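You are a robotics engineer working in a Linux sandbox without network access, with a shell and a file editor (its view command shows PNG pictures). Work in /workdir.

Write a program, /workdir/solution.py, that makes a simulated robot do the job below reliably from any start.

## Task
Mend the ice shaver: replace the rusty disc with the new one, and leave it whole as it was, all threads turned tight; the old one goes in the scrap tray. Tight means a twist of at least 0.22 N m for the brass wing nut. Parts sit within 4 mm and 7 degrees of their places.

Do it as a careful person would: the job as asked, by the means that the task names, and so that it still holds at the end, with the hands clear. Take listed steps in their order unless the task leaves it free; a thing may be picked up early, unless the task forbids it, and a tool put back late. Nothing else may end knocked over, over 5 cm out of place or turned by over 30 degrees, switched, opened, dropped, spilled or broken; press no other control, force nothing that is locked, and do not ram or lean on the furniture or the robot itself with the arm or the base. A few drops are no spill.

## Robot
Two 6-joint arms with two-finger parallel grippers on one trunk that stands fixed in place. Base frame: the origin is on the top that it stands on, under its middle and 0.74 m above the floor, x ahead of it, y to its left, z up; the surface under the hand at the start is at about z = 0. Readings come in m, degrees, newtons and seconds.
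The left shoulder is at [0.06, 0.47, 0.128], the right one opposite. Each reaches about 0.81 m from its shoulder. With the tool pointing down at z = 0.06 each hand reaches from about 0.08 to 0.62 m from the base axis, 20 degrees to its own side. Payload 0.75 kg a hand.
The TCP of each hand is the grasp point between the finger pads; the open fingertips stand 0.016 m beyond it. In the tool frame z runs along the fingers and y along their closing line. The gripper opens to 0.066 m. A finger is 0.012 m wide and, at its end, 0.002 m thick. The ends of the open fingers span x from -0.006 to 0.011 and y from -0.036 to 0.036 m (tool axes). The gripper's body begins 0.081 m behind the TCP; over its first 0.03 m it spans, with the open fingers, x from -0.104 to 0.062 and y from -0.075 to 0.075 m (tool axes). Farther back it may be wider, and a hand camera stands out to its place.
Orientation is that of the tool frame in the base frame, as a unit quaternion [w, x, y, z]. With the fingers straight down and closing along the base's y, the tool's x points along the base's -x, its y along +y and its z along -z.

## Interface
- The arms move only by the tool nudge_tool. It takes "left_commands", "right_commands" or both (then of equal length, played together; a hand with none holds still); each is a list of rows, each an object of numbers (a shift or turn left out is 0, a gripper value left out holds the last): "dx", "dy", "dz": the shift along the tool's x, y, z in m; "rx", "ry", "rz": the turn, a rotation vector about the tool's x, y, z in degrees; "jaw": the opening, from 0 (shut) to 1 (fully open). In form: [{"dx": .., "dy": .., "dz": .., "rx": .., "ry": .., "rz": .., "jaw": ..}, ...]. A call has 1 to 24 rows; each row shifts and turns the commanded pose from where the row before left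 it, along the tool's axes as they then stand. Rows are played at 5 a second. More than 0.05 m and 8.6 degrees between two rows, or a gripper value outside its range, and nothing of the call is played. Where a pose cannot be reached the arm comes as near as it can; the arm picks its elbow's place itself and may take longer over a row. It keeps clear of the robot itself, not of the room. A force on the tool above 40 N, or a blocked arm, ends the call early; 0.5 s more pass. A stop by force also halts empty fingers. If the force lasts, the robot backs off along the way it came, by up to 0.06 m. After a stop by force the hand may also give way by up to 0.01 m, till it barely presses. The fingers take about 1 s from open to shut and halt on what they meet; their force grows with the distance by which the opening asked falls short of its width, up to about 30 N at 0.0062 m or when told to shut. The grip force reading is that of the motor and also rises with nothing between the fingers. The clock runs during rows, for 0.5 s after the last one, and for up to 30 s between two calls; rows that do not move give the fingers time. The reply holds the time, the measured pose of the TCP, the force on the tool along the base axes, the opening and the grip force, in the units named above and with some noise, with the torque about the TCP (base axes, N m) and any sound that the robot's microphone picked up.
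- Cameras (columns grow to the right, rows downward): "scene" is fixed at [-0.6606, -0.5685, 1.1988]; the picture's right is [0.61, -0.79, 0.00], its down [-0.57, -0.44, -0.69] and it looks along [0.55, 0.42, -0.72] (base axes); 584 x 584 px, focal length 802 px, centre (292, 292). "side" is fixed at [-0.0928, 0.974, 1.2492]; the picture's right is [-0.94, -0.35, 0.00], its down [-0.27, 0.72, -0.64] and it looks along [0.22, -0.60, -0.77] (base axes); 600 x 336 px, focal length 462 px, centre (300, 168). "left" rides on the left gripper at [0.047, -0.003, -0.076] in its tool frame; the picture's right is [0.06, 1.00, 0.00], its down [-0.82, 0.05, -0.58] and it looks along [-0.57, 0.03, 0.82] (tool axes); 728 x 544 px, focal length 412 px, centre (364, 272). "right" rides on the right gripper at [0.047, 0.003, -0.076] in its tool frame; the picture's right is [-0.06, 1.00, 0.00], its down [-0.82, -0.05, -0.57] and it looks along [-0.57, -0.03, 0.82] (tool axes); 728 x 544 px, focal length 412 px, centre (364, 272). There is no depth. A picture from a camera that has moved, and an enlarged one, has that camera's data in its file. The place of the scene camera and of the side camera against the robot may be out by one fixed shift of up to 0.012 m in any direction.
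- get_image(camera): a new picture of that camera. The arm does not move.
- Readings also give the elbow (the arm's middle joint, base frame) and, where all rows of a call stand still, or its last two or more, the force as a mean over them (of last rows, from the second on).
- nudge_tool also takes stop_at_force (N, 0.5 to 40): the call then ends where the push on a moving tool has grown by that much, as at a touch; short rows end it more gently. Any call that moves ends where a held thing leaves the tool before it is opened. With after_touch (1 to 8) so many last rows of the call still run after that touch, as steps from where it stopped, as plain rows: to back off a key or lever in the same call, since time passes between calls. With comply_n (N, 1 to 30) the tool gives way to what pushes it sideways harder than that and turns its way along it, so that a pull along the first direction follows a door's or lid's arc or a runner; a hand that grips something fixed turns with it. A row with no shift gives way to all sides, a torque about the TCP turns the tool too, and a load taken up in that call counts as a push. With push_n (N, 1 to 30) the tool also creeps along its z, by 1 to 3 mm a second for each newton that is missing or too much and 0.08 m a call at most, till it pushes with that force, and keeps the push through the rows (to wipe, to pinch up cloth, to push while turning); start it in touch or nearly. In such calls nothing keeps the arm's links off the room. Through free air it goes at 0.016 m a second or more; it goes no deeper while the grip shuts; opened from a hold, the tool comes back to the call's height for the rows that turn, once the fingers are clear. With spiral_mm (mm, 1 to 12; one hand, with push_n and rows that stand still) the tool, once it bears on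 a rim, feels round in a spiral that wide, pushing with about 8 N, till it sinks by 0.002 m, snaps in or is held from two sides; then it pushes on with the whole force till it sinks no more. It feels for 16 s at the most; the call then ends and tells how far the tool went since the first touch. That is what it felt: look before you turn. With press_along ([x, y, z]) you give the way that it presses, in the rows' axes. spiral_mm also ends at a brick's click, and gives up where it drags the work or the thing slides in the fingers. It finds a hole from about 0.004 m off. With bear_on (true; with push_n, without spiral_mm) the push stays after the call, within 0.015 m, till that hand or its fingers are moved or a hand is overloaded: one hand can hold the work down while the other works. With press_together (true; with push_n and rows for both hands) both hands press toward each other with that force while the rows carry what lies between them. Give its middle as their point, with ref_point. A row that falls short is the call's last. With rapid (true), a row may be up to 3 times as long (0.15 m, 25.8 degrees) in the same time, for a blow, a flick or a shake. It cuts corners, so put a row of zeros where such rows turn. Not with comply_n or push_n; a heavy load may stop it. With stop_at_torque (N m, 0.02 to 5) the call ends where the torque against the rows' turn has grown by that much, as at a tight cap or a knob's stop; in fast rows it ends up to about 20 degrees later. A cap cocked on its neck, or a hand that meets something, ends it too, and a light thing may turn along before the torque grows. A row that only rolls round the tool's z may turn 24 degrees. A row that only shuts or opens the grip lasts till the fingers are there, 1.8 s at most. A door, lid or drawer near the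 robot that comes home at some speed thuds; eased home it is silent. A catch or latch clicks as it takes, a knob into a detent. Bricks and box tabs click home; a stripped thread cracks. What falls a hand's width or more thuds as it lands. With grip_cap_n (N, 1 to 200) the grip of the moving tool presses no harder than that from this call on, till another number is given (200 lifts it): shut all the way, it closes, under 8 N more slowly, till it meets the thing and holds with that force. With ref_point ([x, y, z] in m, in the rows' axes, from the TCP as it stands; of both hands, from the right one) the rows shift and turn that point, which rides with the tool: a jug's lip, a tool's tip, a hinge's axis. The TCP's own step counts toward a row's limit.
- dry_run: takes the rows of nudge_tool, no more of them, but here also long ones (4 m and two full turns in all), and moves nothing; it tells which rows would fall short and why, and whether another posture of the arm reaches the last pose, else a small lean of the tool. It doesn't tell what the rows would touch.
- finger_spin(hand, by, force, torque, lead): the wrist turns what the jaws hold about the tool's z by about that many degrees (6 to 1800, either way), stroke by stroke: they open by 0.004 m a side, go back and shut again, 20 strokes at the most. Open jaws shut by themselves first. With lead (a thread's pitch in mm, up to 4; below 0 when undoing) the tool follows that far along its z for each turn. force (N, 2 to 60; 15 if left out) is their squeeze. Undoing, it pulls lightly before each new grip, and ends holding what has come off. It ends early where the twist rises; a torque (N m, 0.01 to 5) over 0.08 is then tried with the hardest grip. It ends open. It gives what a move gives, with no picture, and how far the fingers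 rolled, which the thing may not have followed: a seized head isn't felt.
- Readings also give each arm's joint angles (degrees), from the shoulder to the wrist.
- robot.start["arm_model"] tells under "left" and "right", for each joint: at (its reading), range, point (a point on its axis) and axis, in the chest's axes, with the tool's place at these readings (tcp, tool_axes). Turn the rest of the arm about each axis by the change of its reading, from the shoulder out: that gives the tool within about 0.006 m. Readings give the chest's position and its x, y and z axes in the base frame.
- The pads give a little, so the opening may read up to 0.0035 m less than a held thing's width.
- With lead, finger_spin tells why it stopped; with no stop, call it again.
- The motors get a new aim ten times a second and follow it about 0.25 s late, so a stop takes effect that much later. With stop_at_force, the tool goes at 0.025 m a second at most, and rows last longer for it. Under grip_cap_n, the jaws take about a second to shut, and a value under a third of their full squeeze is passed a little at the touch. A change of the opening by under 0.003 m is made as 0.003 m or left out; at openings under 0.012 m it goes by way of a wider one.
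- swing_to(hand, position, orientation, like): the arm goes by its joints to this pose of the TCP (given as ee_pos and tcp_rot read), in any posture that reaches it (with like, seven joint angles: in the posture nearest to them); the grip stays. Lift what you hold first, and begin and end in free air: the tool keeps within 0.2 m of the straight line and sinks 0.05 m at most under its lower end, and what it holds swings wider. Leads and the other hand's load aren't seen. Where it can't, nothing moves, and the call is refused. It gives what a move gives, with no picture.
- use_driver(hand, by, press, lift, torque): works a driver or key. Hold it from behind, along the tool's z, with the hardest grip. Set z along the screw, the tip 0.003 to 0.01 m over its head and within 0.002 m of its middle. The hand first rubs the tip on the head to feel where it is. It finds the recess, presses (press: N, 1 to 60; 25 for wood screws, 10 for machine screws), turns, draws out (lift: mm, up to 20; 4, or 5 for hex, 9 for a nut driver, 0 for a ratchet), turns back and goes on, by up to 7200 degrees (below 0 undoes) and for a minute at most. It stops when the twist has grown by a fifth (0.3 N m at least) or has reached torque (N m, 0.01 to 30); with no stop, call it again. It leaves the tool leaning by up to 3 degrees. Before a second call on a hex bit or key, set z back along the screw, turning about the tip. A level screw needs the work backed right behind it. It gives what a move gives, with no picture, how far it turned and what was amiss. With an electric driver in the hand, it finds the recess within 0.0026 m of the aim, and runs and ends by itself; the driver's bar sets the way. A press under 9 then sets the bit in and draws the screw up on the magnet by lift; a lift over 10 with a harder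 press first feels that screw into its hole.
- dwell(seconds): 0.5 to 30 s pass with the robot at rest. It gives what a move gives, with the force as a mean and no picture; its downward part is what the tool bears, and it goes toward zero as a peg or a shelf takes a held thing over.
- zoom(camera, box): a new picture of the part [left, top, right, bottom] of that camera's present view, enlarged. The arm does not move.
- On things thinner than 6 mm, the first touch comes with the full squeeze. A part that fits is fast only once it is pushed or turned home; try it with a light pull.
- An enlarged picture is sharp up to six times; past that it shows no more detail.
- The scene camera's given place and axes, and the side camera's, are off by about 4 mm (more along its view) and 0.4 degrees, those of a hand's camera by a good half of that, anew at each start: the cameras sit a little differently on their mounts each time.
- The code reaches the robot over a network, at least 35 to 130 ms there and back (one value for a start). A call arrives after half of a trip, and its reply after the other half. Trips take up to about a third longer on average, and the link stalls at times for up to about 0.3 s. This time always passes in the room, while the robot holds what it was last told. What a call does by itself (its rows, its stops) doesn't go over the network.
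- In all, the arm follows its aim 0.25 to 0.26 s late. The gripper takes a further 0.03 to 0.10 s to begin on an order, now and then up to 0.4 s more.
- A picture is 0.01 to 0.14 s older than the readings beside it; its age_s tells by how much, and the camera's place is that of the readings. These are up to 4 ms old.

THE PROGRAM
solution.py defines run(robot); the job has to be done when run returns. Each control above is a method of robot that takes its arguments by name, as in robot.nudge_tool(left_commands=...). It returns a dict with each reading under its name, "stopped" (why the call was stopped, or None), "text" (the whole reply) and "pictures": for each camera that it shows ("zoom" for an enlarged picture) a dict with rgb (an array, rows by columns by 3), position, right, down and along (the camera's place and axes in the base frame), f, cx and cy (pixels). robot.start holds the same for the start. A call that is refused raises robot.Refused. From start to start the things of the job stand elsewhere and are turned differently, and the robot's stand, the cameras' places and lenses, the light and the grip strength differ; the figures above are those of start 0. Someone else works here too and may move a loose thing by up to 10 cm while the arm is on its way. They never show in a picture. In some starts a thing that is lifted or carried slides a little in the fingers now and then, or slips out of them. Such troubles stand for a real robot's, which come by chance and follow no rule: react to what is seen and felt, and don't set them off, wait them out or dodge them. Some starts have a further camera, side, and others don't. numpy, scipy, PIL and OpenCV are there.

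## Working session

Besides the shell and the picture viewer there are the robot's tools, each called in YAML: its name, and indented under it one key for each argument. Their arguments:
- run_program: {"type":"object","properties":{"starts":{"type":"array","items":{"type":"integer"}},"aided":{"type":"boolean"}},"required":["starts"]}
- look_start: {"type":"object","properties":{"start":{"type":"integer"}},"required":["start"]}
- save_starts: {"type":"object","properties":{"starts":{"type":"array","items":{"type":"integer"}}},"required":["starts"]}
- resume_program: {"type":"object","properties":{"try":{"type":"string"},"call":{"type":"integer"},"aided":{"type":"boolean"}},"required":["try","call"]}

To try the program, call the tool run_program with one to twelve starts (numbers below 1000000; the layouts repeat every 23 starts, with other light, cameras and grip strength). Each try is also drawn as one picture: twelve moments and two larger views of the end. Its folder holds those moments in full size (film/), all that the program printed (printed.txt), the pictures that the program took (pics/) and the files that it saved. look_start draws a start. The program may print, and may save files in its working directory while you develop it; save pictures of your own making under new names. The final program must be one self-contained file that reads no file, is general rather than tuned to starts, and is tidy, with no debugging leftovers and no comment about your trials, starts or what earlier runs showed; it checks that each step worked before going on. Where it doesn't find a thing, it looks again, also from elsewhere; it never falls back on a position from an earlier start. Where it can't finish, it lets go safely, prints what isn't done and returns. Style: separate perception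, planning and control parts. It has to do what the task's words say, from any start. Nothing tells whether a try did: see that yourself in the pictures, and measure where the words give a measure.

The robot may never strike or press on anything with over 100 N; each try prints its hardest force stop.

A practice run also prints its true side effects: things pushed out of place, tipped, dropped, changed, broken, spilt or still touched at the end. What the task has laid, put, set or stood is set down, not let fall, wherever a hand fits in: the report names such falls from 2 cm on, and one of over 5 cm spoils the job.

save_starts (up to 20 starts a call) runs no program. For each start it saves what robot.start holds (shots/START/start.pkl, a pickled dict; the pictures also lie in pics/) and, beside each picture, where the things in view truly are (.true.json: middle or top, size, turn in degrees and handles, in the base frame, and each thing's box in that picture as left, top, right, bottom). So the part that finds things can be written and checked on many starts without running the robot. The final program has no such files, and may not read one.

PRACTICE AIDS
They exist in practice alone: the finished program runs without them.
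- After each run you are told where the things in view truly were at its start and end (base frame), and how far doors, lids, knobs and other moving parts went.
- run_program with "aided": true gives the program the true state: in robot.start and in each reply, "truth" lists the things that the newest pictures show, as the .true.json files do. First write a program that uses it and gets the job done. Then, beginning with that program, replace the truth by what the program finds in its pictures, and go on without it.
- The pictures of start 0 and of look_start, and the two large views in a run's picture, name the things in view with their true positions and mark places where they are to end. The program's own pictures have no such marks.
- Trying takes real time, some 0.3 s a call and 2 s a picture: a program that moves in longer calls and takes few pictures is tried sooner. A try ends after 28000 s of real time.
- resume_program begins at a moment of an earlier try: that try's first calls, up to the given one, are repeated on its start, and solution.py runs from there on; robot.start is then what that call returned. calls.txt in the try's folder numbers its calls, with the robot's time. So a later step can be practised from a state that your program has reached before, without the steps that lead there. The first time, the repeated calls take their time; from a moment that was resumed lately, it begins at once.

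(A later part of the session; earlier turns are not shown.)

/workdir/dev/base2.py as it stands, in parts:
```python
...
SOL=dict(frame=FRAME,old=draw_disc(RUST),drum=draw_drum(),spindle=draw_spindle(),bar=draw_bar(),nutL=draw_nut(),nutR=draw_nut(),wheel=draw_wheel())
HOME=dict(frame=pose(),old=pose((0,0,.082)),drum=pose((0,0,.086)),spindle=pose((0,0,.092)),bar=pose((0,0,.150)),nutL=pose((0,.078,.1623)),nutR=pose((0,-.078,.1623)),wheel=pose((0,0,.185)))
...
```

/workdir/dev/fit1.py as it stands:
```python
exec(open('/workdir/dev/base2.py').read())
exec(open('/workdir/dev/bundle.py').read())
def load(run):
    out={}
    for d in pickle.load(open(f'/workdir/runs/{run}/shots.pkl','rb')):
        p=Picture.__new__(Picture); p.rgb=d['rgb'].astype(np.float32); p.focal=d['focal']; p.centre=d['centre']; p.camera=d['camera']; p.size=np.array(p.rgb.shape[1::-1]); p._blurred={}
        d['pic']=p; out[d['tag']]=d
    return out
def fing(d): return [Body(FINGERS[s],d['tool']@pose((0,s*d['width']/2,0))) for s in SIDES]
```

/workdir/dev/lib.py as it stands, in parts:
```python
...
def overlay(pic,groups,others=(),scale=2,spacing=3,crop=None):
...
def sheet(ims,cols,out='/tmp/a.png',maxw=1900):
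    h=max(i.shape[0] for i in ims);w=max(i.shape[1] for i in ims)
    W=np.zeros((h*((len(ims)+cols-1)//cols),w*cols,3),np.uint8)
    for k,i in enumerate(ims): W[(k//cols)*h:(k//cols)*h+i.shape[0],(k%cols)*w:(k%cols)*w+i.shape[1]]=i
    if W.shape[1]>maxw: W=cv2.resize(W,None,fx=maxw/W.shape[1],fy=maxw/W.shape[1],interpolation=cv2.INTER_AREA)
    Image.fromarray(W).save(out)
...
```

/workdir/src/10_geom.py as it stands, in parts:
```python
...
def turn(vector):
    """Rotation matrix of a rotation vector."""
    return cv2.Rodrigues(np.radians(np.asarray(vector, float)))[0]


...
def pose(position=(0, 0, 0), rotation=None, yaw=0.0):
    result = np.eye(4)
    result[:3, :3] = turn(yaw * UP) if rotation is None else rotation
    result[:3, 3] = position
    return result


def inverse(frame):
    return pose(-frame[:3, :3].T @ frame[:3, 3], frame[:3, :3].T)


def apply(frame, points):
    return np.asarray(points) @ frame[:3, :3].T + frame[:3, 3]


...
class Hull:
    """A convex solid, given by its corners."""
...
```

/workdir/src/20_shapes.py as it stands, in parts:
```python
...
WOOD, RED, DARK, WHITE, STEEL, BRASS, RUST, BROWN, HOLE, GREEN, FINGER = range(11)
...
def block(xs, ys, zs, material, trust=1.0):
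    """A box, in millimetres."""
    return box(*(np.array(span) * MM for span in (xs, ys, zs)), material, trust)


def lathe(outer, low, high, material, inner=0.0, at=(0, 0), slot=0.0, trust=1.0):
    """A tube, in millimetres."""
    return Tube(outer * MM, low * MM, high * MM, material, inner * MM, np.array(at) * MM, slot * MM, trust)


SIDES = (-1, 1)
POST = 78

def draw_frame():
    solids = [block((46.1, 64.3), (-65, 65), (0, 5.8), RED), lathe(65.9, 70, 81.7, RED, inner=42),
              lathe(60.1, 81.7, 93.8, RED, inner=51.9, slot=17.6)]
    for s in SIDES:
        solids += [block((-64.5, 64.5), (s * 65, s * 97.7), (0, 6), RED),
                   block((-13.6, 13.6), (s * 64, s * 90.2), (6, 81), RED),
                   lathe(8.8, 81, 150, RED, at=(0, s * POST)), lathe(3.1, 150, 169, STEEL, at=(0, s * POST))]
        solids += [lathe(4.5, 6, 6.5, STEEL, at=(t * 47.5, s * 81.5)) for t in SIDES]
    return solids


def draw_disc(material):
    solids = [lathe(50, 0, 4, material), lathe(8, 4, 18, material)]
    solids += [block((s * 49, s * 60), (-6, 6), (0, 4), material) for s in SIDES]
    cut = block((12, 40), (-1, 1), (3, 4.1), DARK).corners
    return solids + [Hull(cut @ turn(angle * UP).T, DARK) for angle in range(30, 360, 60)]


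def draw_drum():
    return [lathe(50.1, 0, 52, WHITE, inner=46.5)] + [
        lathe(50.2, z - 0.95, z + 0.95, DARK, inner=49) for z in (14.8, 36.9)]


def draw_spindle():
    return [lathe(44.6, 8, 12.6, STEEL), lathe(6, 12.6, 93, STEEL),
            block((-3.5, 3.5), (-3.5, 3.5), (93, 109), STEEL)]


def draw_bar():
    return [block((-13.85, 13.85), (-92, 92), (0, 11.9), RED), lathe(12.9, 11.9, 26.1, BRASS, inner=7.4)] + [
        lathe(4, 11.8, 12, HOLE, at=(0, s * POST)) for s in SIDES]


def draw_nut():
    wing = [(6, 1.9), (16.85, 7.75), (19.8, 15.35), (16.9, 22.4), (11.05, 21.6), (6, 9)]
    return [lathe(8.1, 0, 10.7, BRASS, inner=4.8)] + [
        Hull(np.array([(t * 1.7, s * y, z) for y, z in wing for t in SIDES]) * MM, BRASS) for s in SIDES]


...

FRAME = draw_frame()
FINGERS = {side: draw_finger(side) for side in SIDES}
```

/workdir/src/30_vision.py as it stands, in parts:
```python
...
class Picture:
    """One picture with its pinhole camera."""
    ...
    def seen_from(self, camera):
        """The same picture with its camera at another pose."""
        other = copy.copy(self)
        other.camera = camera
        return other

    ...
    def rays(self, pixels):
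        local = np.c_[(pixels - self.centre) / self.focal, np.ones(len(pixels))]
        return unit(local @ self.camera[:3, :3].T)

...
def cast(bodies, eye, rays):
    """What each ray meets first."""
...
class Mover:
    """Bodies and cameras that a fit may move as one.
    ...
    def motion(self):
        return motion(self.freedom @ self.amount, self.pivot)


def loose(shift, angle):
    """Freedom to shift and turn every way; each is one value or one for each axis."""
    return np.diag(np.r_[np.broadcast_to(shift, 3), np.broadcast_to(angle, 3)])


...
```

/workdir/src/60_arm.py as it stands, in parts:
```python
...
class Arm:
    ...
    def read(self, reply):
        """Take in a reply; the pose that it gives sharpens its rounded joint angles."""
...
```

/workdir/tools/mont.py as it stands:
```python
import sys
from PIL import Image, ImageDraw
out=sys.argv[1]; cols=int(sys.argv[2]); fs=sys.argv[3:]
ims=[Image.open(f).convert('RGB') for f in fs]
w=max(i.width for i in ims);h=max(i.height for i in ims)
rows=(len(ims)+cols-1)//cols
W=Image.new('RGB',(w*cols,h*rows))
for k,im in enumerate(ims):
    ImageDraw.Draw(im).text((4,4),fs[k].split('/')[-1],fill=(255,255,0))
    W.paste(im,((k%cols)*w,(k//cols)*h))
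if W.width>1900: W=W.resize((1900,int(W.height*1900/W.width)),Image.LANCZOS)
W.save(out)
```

View /tmp/a.png

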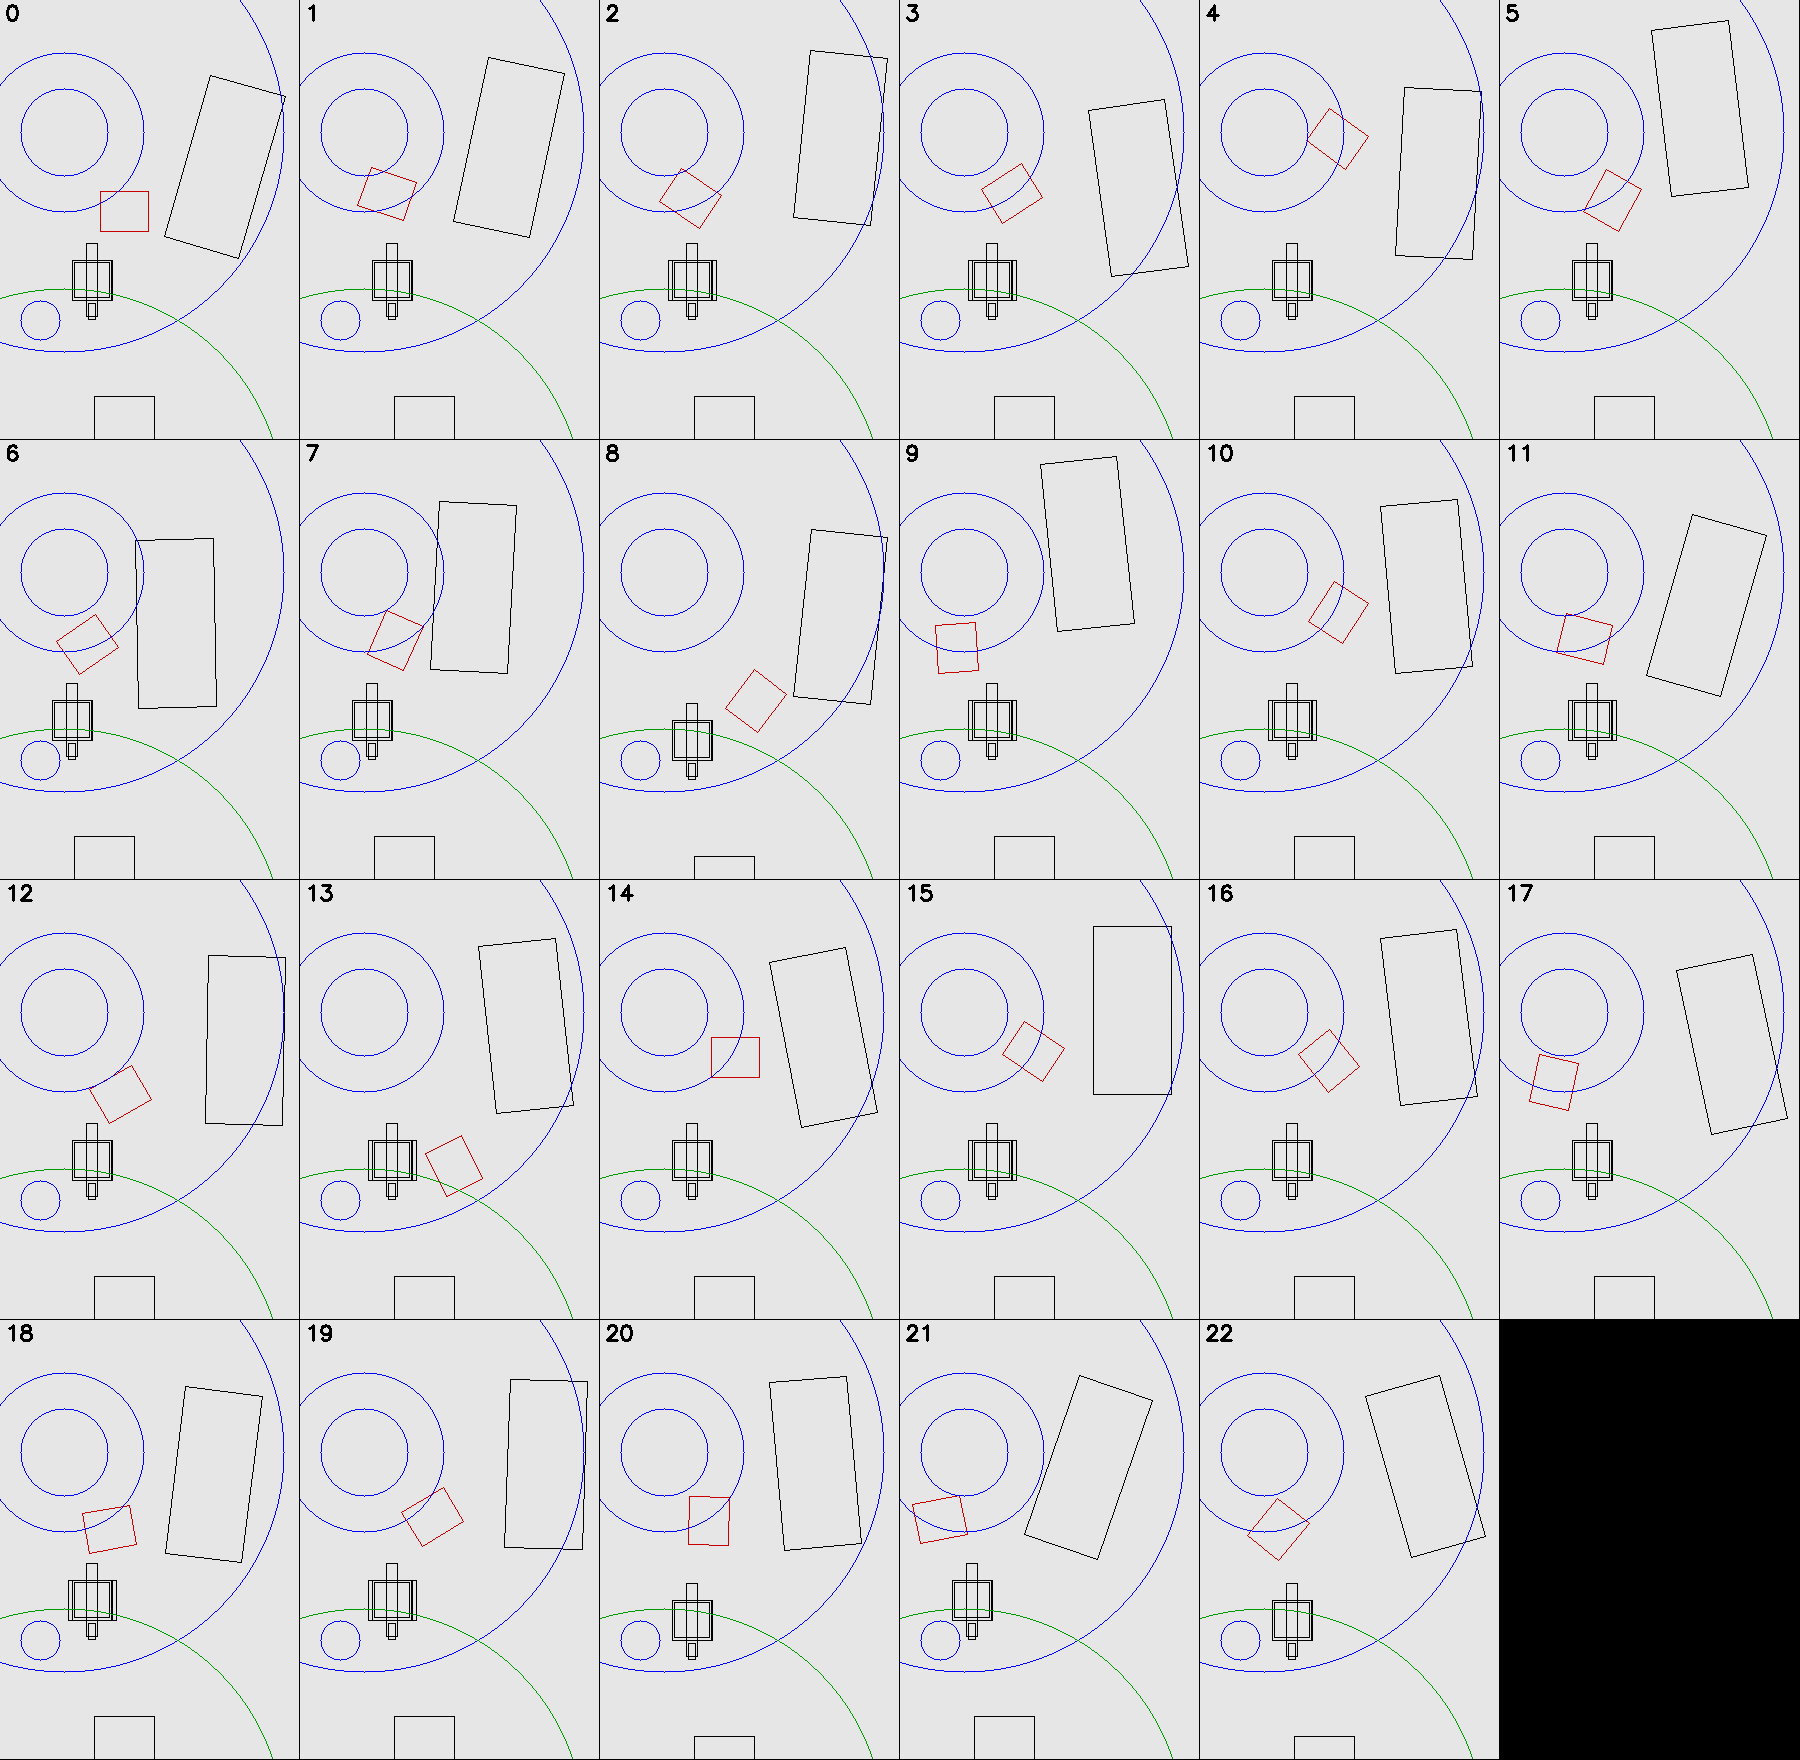

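View /tmp/m.png

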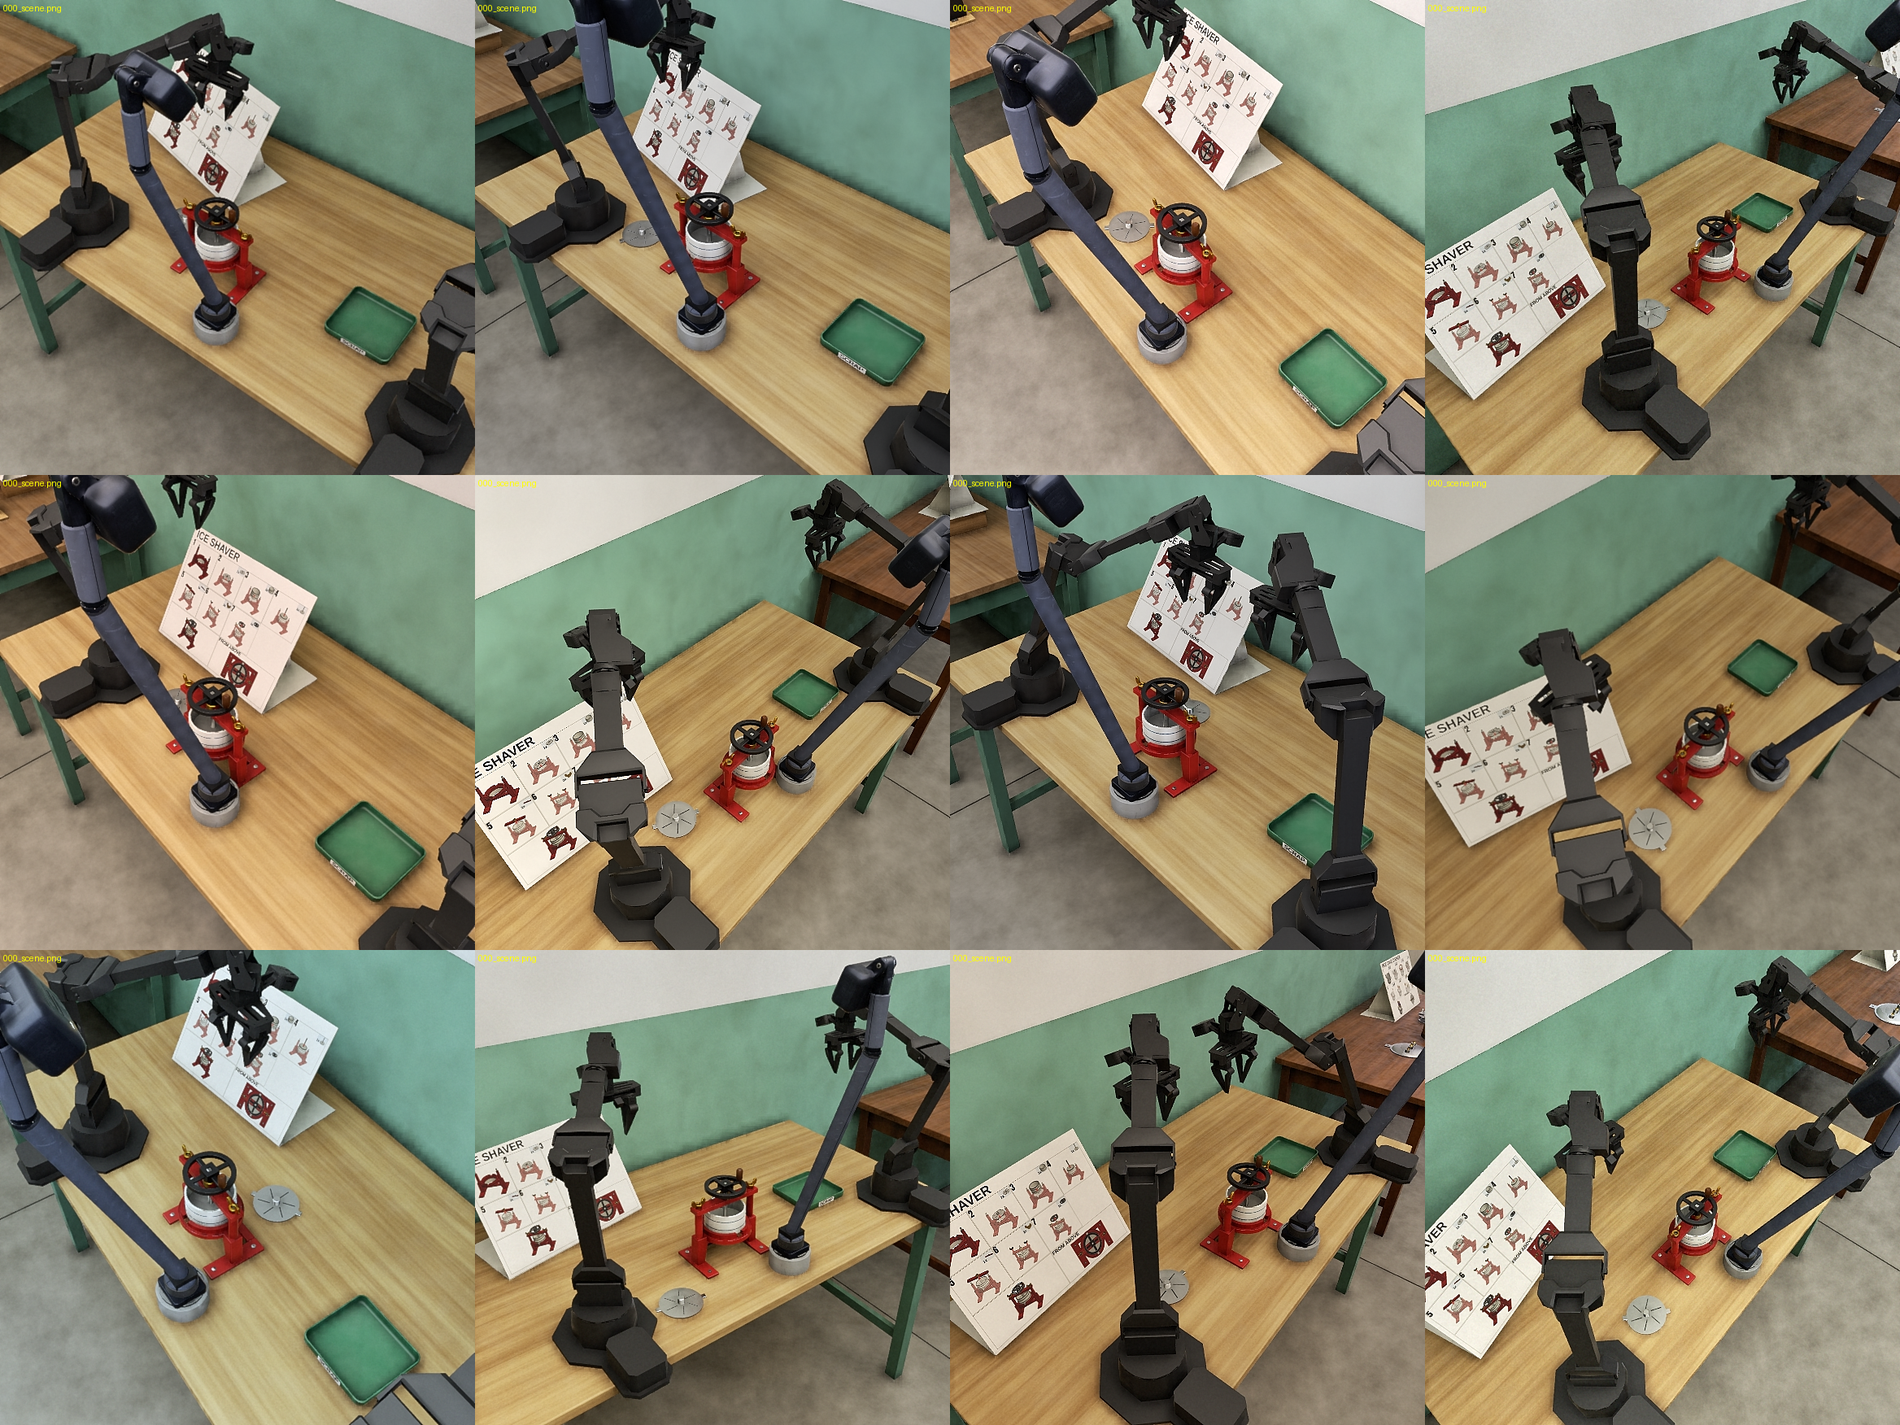

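```bash
cd /workdir; python3 - <<'EOF'
import re
s=open('src/20_shapes.py').read()
a=s.index('def draw_frame'); b=s.index('def draw_nut')
s=s[:a]+'''def draw_frame():
    solids = [block((46.1, 64.3), (-65, 65), (0, 5.8), RED), lathe(66, 70.5, 81.5, RED, inner=44.1),
              lathe(60.1, 81.5, 93.9, RED, inner=51.9, slot=18), lathe(44, 52, 70.4, STEEL, trust=0)]
    for s in SIDES:
        solids += [block((-64.5, 64.5), (s * 65, s * 97.7), (0, 6), RED),
                   block((-13.5, 13.5), (s * 64, s * 89.9), (6, 81.2), RED),
                   lathe(8.8, 81.2, 150, RED, at=(0, s * POST)), lathe(3.7, 150, 166.5, STEEL, at=(0, s * POST)),
                   lathe(3, 166.5, 169.2, STEEL, at=(0, s * POST))]
        solids += [lathe(4.5, 6, 6.5, STEEL, at=(t * 47.5, s * 81.5)) for t in SIDES]
    return solids


def draw_disc(material):
    solids = [lathe(50, 0, 4, material), lathe(8, 4, 17.2, material)]
    solids += [block((s * 49, s * 60), (-5.7, 5.7), (0, 4), material) for s in SIDES]
    blade = block((12.9, 41), (3.9, 5.9), (3, 4.1), HOLE).corners
    return solids + [Hull(blade @ turn((9.35 + angle) * UP).T, HOLE) for angle in range(0, 360, 60)]


def draw_drum():
    return [lathe(50.1, 0, 51.8, WHITE, inner=46)] + [
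        lathe(50.2, z - 0.9, z + 0.9, DARK, inner=49) for z in (15, 37)]


def draw_spindle():
    solids = [lathe(44.6, 9, 13, STEEL), lathe(6, 13, 93, STEEL), block((-3.55, 3.55), (-3.55, 3.55), (93, 108.9), STEEL)]
    return solids + [lathe(2, 0, 9, STEEL, at=turn(angle * UP)[:2, 0] * 30, trust=0) for angle in range(0, 360, 90)]


def draw_bar():
    return [block((-13.9, 13.9), (-91.9, 91.9), (0, 11.9), RED), lathe(12.6, 11.9, 26.1, BRASS, inner=7.3)] + [
        lathe(4.8, 11.8, 12, HOLE, at=(0, s * POST)) for s in SIDES]


'''+s[b:]
a=s.index('FRAME = draw_frame()')
s=s[:a]+'''def draw_tray():
    solids = [block((-72, 72), (-77, 77), (0, 4), GREEN, trust=0)]
    for s in SIDES:
        solids += [block((s * 72, s * 75), (-70, 70), (0, 22), GREEN), block((-65, 65), (s * 77, s * 80), (0, 22), GREEN)]
    return solids


def draw_leaflet():
    def prism(section, half, trust):
        return Hull(np.array([(x, s * half, z) for x, z in section for s in SIDES]) * MM, WHITE, trust)
    return [prism([(-96, 0), (-95, 0), (38, 265), (39, 265)], 210, 1), prism([(-94, 0), (96, 0), (39, 260)], 190, 0)]


def draw_robot(shoulders):
    """The camera mast and the arms' bases, in the base frame."""
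    solids = [lathe(48, 0, 45, STEEL, trust=0), lathe(36, 45, 90, DARK, trust=0)]
    solids.append(Hull(np.vstack([lathe(27, z, z + 1, DARK, at=(x, 0)).corners for x, z in ((0, 80), (-150, 600))]), DARK, 0))
    for at in np.array(shoulders)[:, :2] / MM:
        solids += [lathe(108, 0, 20, DARK, at=at, trust=0), lathe(62, 20, 160, DARK, at=at, trust=0),
                   block((at[0] - 180, at[0]), (at[1] - 55, at[1] + 55), (0, 45), DARK, trust=0)]
    return solids


'''+s[a:]
open('src/20_shapes.py','w').write(s)
EOF
cat > /tmp/t.py <<'EOF'
exec(open('/workdir/dev/base2.py').read())
ims=[]
for s,c in ((3,'scene'),(5,'scene'),(13,'scene'),(17,'scene'),(8,'scene'),(21,'scene')):
    T={}
    for f in glob.glob(f'shots/{s}/pics/*.true.json'):
        for t in json.load(open(f))['things']: T[t['name']]=t
    st=pickle.load(open(f'shots/{s}/start.pkl','rb')); p=Picture(st['pictures'][c])
    at=lambda n,o=90: pose((*T[n]['centre'][:2],0),yaw=T[n]['yaw']+o)
    rob=draw_robot([(0.06,0.47),(0.06,-0.47)])
    for x in rob: x.trust=1
    lf=draw_leaflet(); lf[1].trust=1
    S=at('cross bar')
    B=[Body(rob,pose()),Body(lf,at('shaver leaflet')),Body(draw_tray(),at('scrap tray'))]+[Body(SOL[k],S@HOME[k]) for k in SOL]
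    sc=dict(enumerate(B)); mv=Mover(p.eye,loose(.008,.4),pictures=[p]); fit([p],sc,list(range(2,len(B))),[mv],10)
    ims.append(overlay(p.seen_from(mv.motion@p.camera),B[:4],B[4:],1.6))
sheet(ims,2)
EOF
python3 /tmp/t.py
```

```text
(no output)
```

View /tmp/a.png

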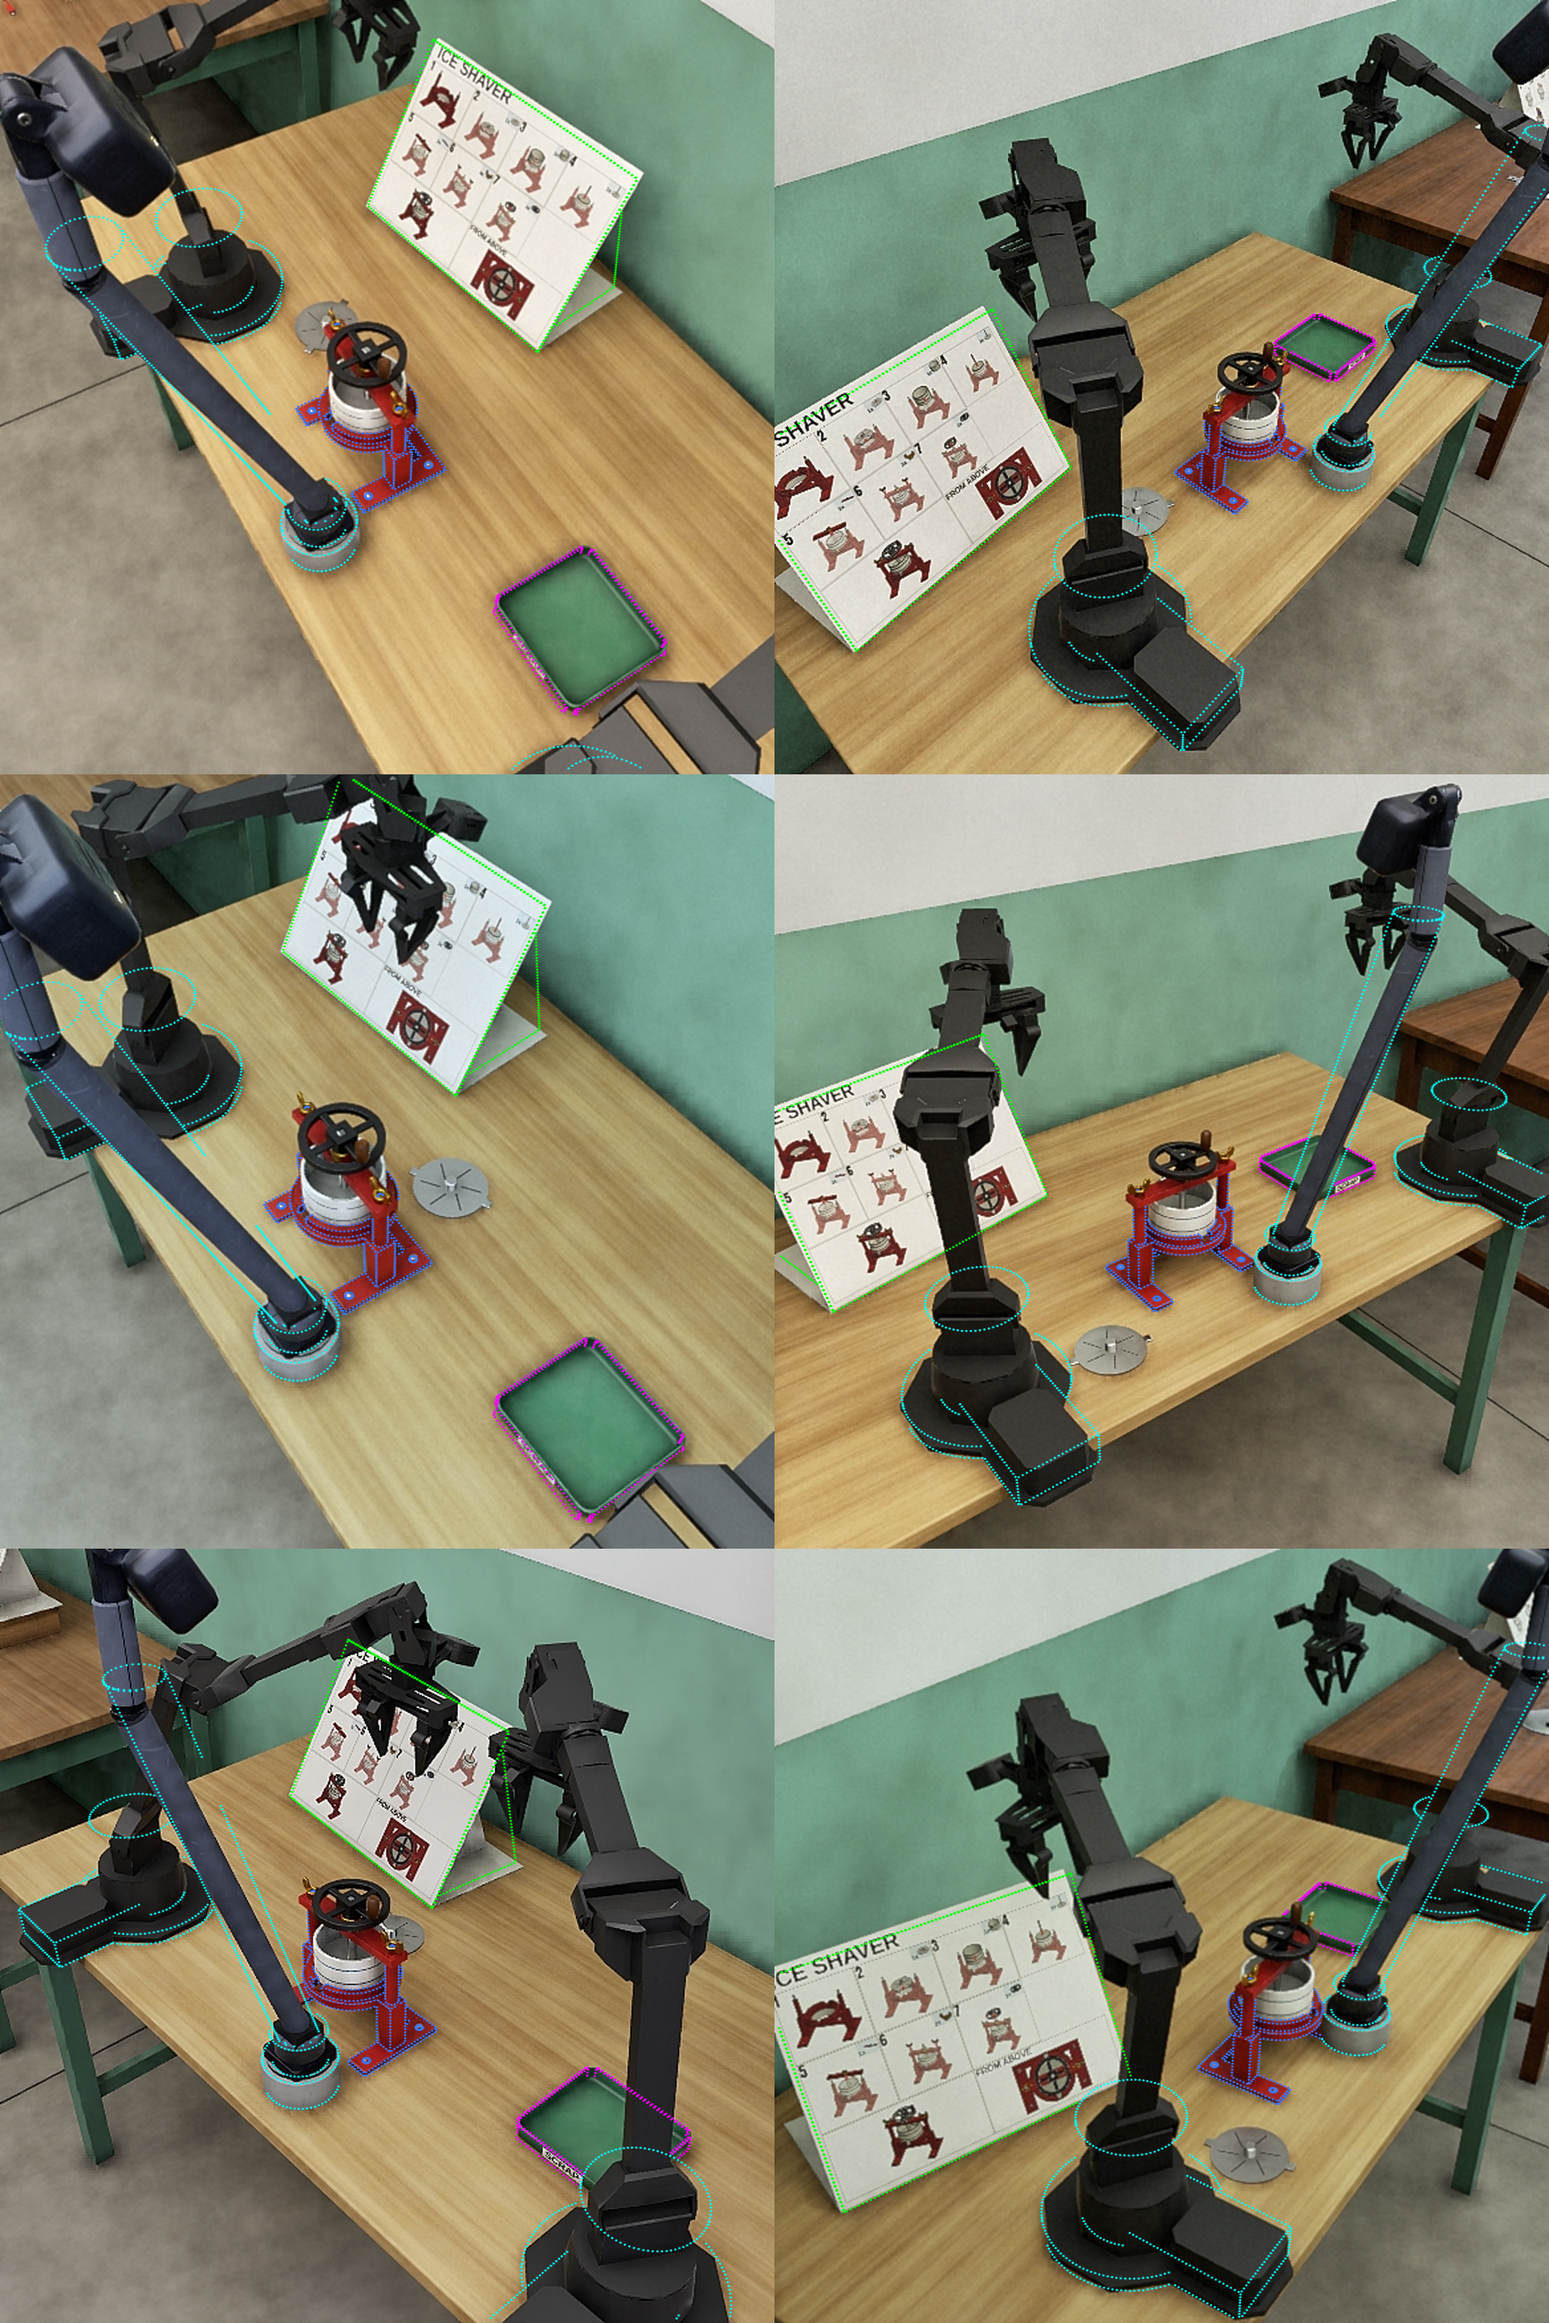

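```bash
cd /workdir; sed -i 's/((0, 80), (-150, 600))/((-3, 80), (-168, 580))/; s/lathe(27, z, z + 1/lathe(24, z, z + 1/; s/lathe(48, 0, 45, STEEL/lathe(46, 0, 45, STEEL/' src/20_shapes.py
cat >> dev/fit1.py <<'EOF'
def start_truth(s):
    T={}
    for f in glob.glob(f'/workdir/shots/{s}/pics/*.true.json'):
        for t in json.load(open(f))['things']: T[t['name']]=t
    st=pickle.load(open(f'/workdir/shots/{s}/start.pkl','rb'))
    at=lambda n,o=90: pose((*T[n]['centre'][:2],0),yaw=T[n]['yaw']+o) if n in T else None
    return st,dict(shaver=at('cross bar'),leaflet=at('shaver leaflet'),tray=at('scrap tray'),new=at('new disc'))
EOF
cat > /tmp/t.py <<'EOF'
exec(open('/workdir/dev/fit1.py').read())
def feats(rgb):
    r,g,b=np.moveaxis(np.log(rgb+8),-1,0); f=np.stack([r-g,g-b,g],-1)
    w=(f[...,0]>0)&(f[...,0]<0.45)&(f[...,1]>0.25)&(f[...,1]<0.8)&(f[...,2]>4.2)
    m=np.median(f[w],0); return f-m,m
acc={}
def gather(p,B,tag):
    f,m=feats(cv2.GaussianBlur(p.rgb,(0,0),0.8)); print(tag,m)
    g=np.stack(np.meshgrid(np.arange(0,p.size[0],2),np.arange(0,p.size[1],2)),-1)
    h=cast(B,p.eye,p.rays(g.reshape(-1,2).astype(float))); M=h.material.reshape(g.shape[:2]).astype(np.uint8)
    for k in np.unique(M):
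        e=cv2.erode((M==k).astype(np.uint8),np.ones((2,2),np.uint8))>0
        v=f[::2,::2][e]
        if len(v)>20: acc.setdefault((tag[0],k),[]).append(v[np.random.choice(len(v),300)])
rob=draw_robot([(0.06,0.47),(0.06,-0.47)])
L=[]
for s in range(23):
    st,T=start_truth(s); p=Picture(st['pictures']['scene'])
    B=[Body(rob,pose()),Body(draw_leaflet(),T['leaflet']),Body(draw_tray(),T['tray'])]+[Body(SOL[k],T['shaver']@HOME[k]) for k in SOL]+[Body(draw_disc(STEEL),T['new'])]
    sc=dict(enumerate(B)); mv=Mover(p.eye,loose(.008,.4),pictures=[p]); fit([p],sc,list(range(2,len(B))),[mv],10); p=p.seen_from(mv.motion@p.camera)
    gather(p,B,'s%d'%s)
    mv=Mover(apply(T['leaflet'],[-.096,0,0]),np.kron(np.eye(2),T['leaflet'][:3,:3])@loose([.003,.003,.002],[0.01,3,.5]),bodies=[1]); sup=fit([p],sc,[1],[mv],10)
    L.append(np.r_[apply(inverse(T['leaflet'])@mv.motion@T['leaflet'],np.array([[.0385,0,.265],[-.096,0,0]])).ravel()*1000,sup[1].share])
print(np.array(L)); print(np.median(L,0))
for run in('015_start3','010_start3','012_start3'):
  for t,d in load(run).items():
    if 'R' in t or d['pic'].focal>500: continue
    gather(d['pic'],[Body(SOL[k],P) for k,P in d['scene'].items()]+fing(d),'h'+t)
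N='WOOD RED DARK WHITE STEEL BRASS RUST BROWN HOLE GREEN FINGER'.split()
for k in sorted(acc):
    v=np.concatenate(acc[k]); print(k[0],N[k[1]].ljust(7),*[np.percentile(v[:,i],[10,25,50,75,90]) for i in range(3)])
EOF
python3 /tmp/t.py; cd runs; python3 ../tools/mont.py /tmp/m.png 3 014_start3/v01* 014_start3/v03* 015_start3/v08* 015_start3/v14* 015_start3/v19* 010_start3/v11*
```

```text
s0 [ 0.19  0.40  4.97]
s1 [ 0.16  0.36  5.03]
s2 [ 0.19  0.38  5.18]
s3 [ 0.20  0.42  5.08]
s4 [ 0.20  0.44  5.00]
s5 [ 0.18  0.42  5.04]
s6 [ 0.24  0.43  5.06]
s7 [ 0.20  0.43  5.06]
s8 [ 0.17  0.38  5.00]
s9 [ 0.16  0.39  5.11]
s10 [ 0.18  0.41  5.09]
s11 [ 0.22  0.45  4.89]
s12 [ 0.20  0.38  5.03]
s13 [ 0.09  0.35  5.11]
s14 [ 0.17  0.42  5.11]
s15 [ 0.20  0.41  4.95]
s16 [ 0.19  0.41  4.93]
s17 [ 0.18  0.43  5.08]
s18 [ 0.20  0.39  4.96]
s19 [ 0.17  0.42  5.09]
s20 [ 0.24  0.46  4.97]
s21 [ 0.16  0.43  4.96]
s22 [ 0.18  0.43  5.11]
[[ 56.40   4.62 257.30 -96.35   3.08   2.38   0.66]
 [ 57.15   4.84 260.96 -94.30   4.03   5.27   0.86]
 [ 57.62   3.83 257.45 -96.46   2.43   3.33   0.95]
 [ 57.66   4.19 259.17 -96.32   2.05   5.01   1.00]
 [ 51.99   1.64 260.06 -95.35   1.18   1.98   0.75]
 [ 56.75   1.39 264.60 -89.55   1.85   5.93   0.97]
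 [ 56.50   4.82 260.37 -94.89   3.94   4.64   0.89]
 [ 64.11  -0.15 255.11 -96.05  -0.34   4.78   0.83]
 [ 53.77   2.55 259.23 -95.79   1.56   2.43   0.71]
 [ 55.46   3.98 258.22 -96.91   2.47   3.08   0.88]
 [ 59.85   4.64 258.70 -95.60   2.54   5.43   0.93]
 [ 66.38   2.26 252.20 -95.88   1.75   3.23   0.72]
 [ 61.02   4.14 256.90 -94.56   3.34   3.70   0.91]
 [ 56.03   4.22 257.64 -97.43   2.68   3.15   0.83]
 [ 60.62  -3.34 260.90 -90.87  -1.08   5.24   0.80]
 [ 58.01   4.23 258.82 -95.65   2.16   4.46   0.92]
 [ 70.48   1.82 249.43 -95.06   1.08   2.63   0.78]
 [ 50.33   0.75 259.32 -95.55   1.32   0.41   0.66]
 [ 55.43   4.47 260.81 -94.98   1.99   4.52   0.87]
 [ 70.39   3.59 251.68 -93.43   1.75   3.73   0.78]
 [ 56.22   1.30 263.47 -97.85   2.39   9.36   0.99]
 [ 52.63   1.44 266.07 -90.38   1.82   5.56   0.80]
 [ 67.55   0.72 251.12 -93.40   1.46   1.30   0.81]]
[ 57.15   3.59 258.82 -95.55   1.99   3.73   0.83]
hbar0 [ 0.18  0.39  5.00]
hbar1 [ 0.18  0.37  5.04]
hbar3 [ 0.19  0.40  4.98]
hbar_p [ 0.19  0.38  5.02]
hsp0 [ 0.18  0.39  5.03]
hsp1 [ 0.18  0.40  4.95]
hsp2 [ 0.20  0.41  4.97]
hndle_p [ 0.16  0.36  5.13]
hdr0 [ 0.19  0.40  4.86]
hdr1 [ 0.22  0.43  4.74]
hdr2 [ 0.21  0.42  4.87]
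hdrum_p [ 0.21  0.40  4.79]
hdi0 [ 0.18  0.38  5.07]
hdi1 [ 0.18  0.35  5.02]
hdi2 [ 0.18  0.36  5.05]
hhover [ 0.18  0.40  5.00]
hdown [ 0.18  0.40  5.06]
hshut [ 0.18  0.40  5.04]
hlift [ 0.18  0.41  5.04]
hput [ 0.21  0.42  4.79]
hput2 [ 0.21  0.41  4.82]
hup [ 0.18  0.39  5.01]
h WOOD    [-0.18 -0.09 -0.02  0.02  0.06] [-0.34 -0.17 -0.02  0.02  0.05] [-0.98 -0.30 -0.03  0.12  0.22]
h RED     [ 0.28  0.53  0.85  1.05  1.27] [-0.37 -0.35 -0.31 -0.25 -0.09] [-2.19 -1.72 -1.24 -0.84 -0.48]
h DARK    [-0.21 -0.19 -0.16 -0.01  0.08] [-0.40 -0.38 -0.34 -0.19  0.03] [-1.99 -1.44 -1.21 -0.98 -0.50]
h WHITE   [-0.20 -0.18 -0.15 -0.11 -0.04] [-0.39 -0.35 -0.31 -0.27 -0.23] [-1.40 -0.96 -0.40  0.19  0.47]
h STEEL   [-0.19 -0.18 -0.17 -0.15 -0.01] [-0.38 -0.37 -0.34 -0.32 -0.28] [-0.80 -0.49 -0.07  0.28  0.40]
h BRASS   [-0.03  0.10  0.35  1.15  1.39] [-0.31 -0.24  0.02  0.59  0.81] [-2.32 -1.92 -1.44 -0.63 -0.08]
h RUST    [ 0.27  0.30  0.34  0.37  0.41] [-0.09 -0.01  0.04  0.09  0.14] [-1.64 -1.18 -0.89 -0.67 -0.51]
h BROWN   [-0.07  0.10  0.29  0.50  0.60] [-0.29 -0.11  0.03  0.20  0.40] [-2.35 -2.03 -1.66 -1.14 -0.64]
h HOLE    [-0.18 -0.14 -0.02  0.30  0.37] [-0.39 -0.36 -0.29 -0.01  0.09] [-2.00 -1.27 -0.83 -0.42 -0.18]
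h FINGER  [-0.20 -0.17 -0.12 -0.05  0.02] [-0.38 -0.33 -0.28 -0.19 -0.10] [-2.35 -2.13 -1.87 -1.56 -1.13]
s WOOD    [-0.45 -0.34 -0.13 -0.01  0.03] [-0.37 -0.30 -0.25 -0.01  0.03] [-0.72 -0.21 -0.02  0.07  0.16]
s RED     [ 0.76  0.98  1.13  1.27  1.40] [-0.31 -0.29 -0.23 -0.10 -0.01] [-1.90 -1.66 -1.44 -1.21 -1.00]
s DARK    [-0.23 -0.19 -0.16 -0.11 -0.03] [-0.57 -0.42 -0.36 -0.30 -0.11] [-1.71 -1.35 -0.97 -0.75 -0.32]
s WHITE   [-0.18 -0.17 -0.16 -0.14  0.03] [-0.38 -0.37 -0.36 -0.34 -0.30] [-0.97 -0.18  0.32  0.38  0.42]
s STEEL   [-0.19 -0.17 -0.16 -0.14 -0.12] [-0.38 -0.36 -0.35 -0.33 -0.31] [-0.58 -0.29 -0.11 -0.01  0.10]
s BRASS   [ 0.11  0.18  0.40  0.73  1.14] [ 0.02  0.23  0.41  0.63  0.84] [-1.87 -1.47 -1.04 -0.62 -0.36]
s BROWN   [ 0.19  0.26  0.33  0.40  0.45] [-0.05  0.02  0.15  0.30  0.41] [-1.63 -1.41 -1.20 -0.97 -0.78]
s GREEN   [-0.71 -0.67 -0.63 -0.58 -0.37] [-0.15 -0.12 -0.10 -0.08 -0.02] [-0.78 -0.45 -0.24 -0.14 -0.10]
```

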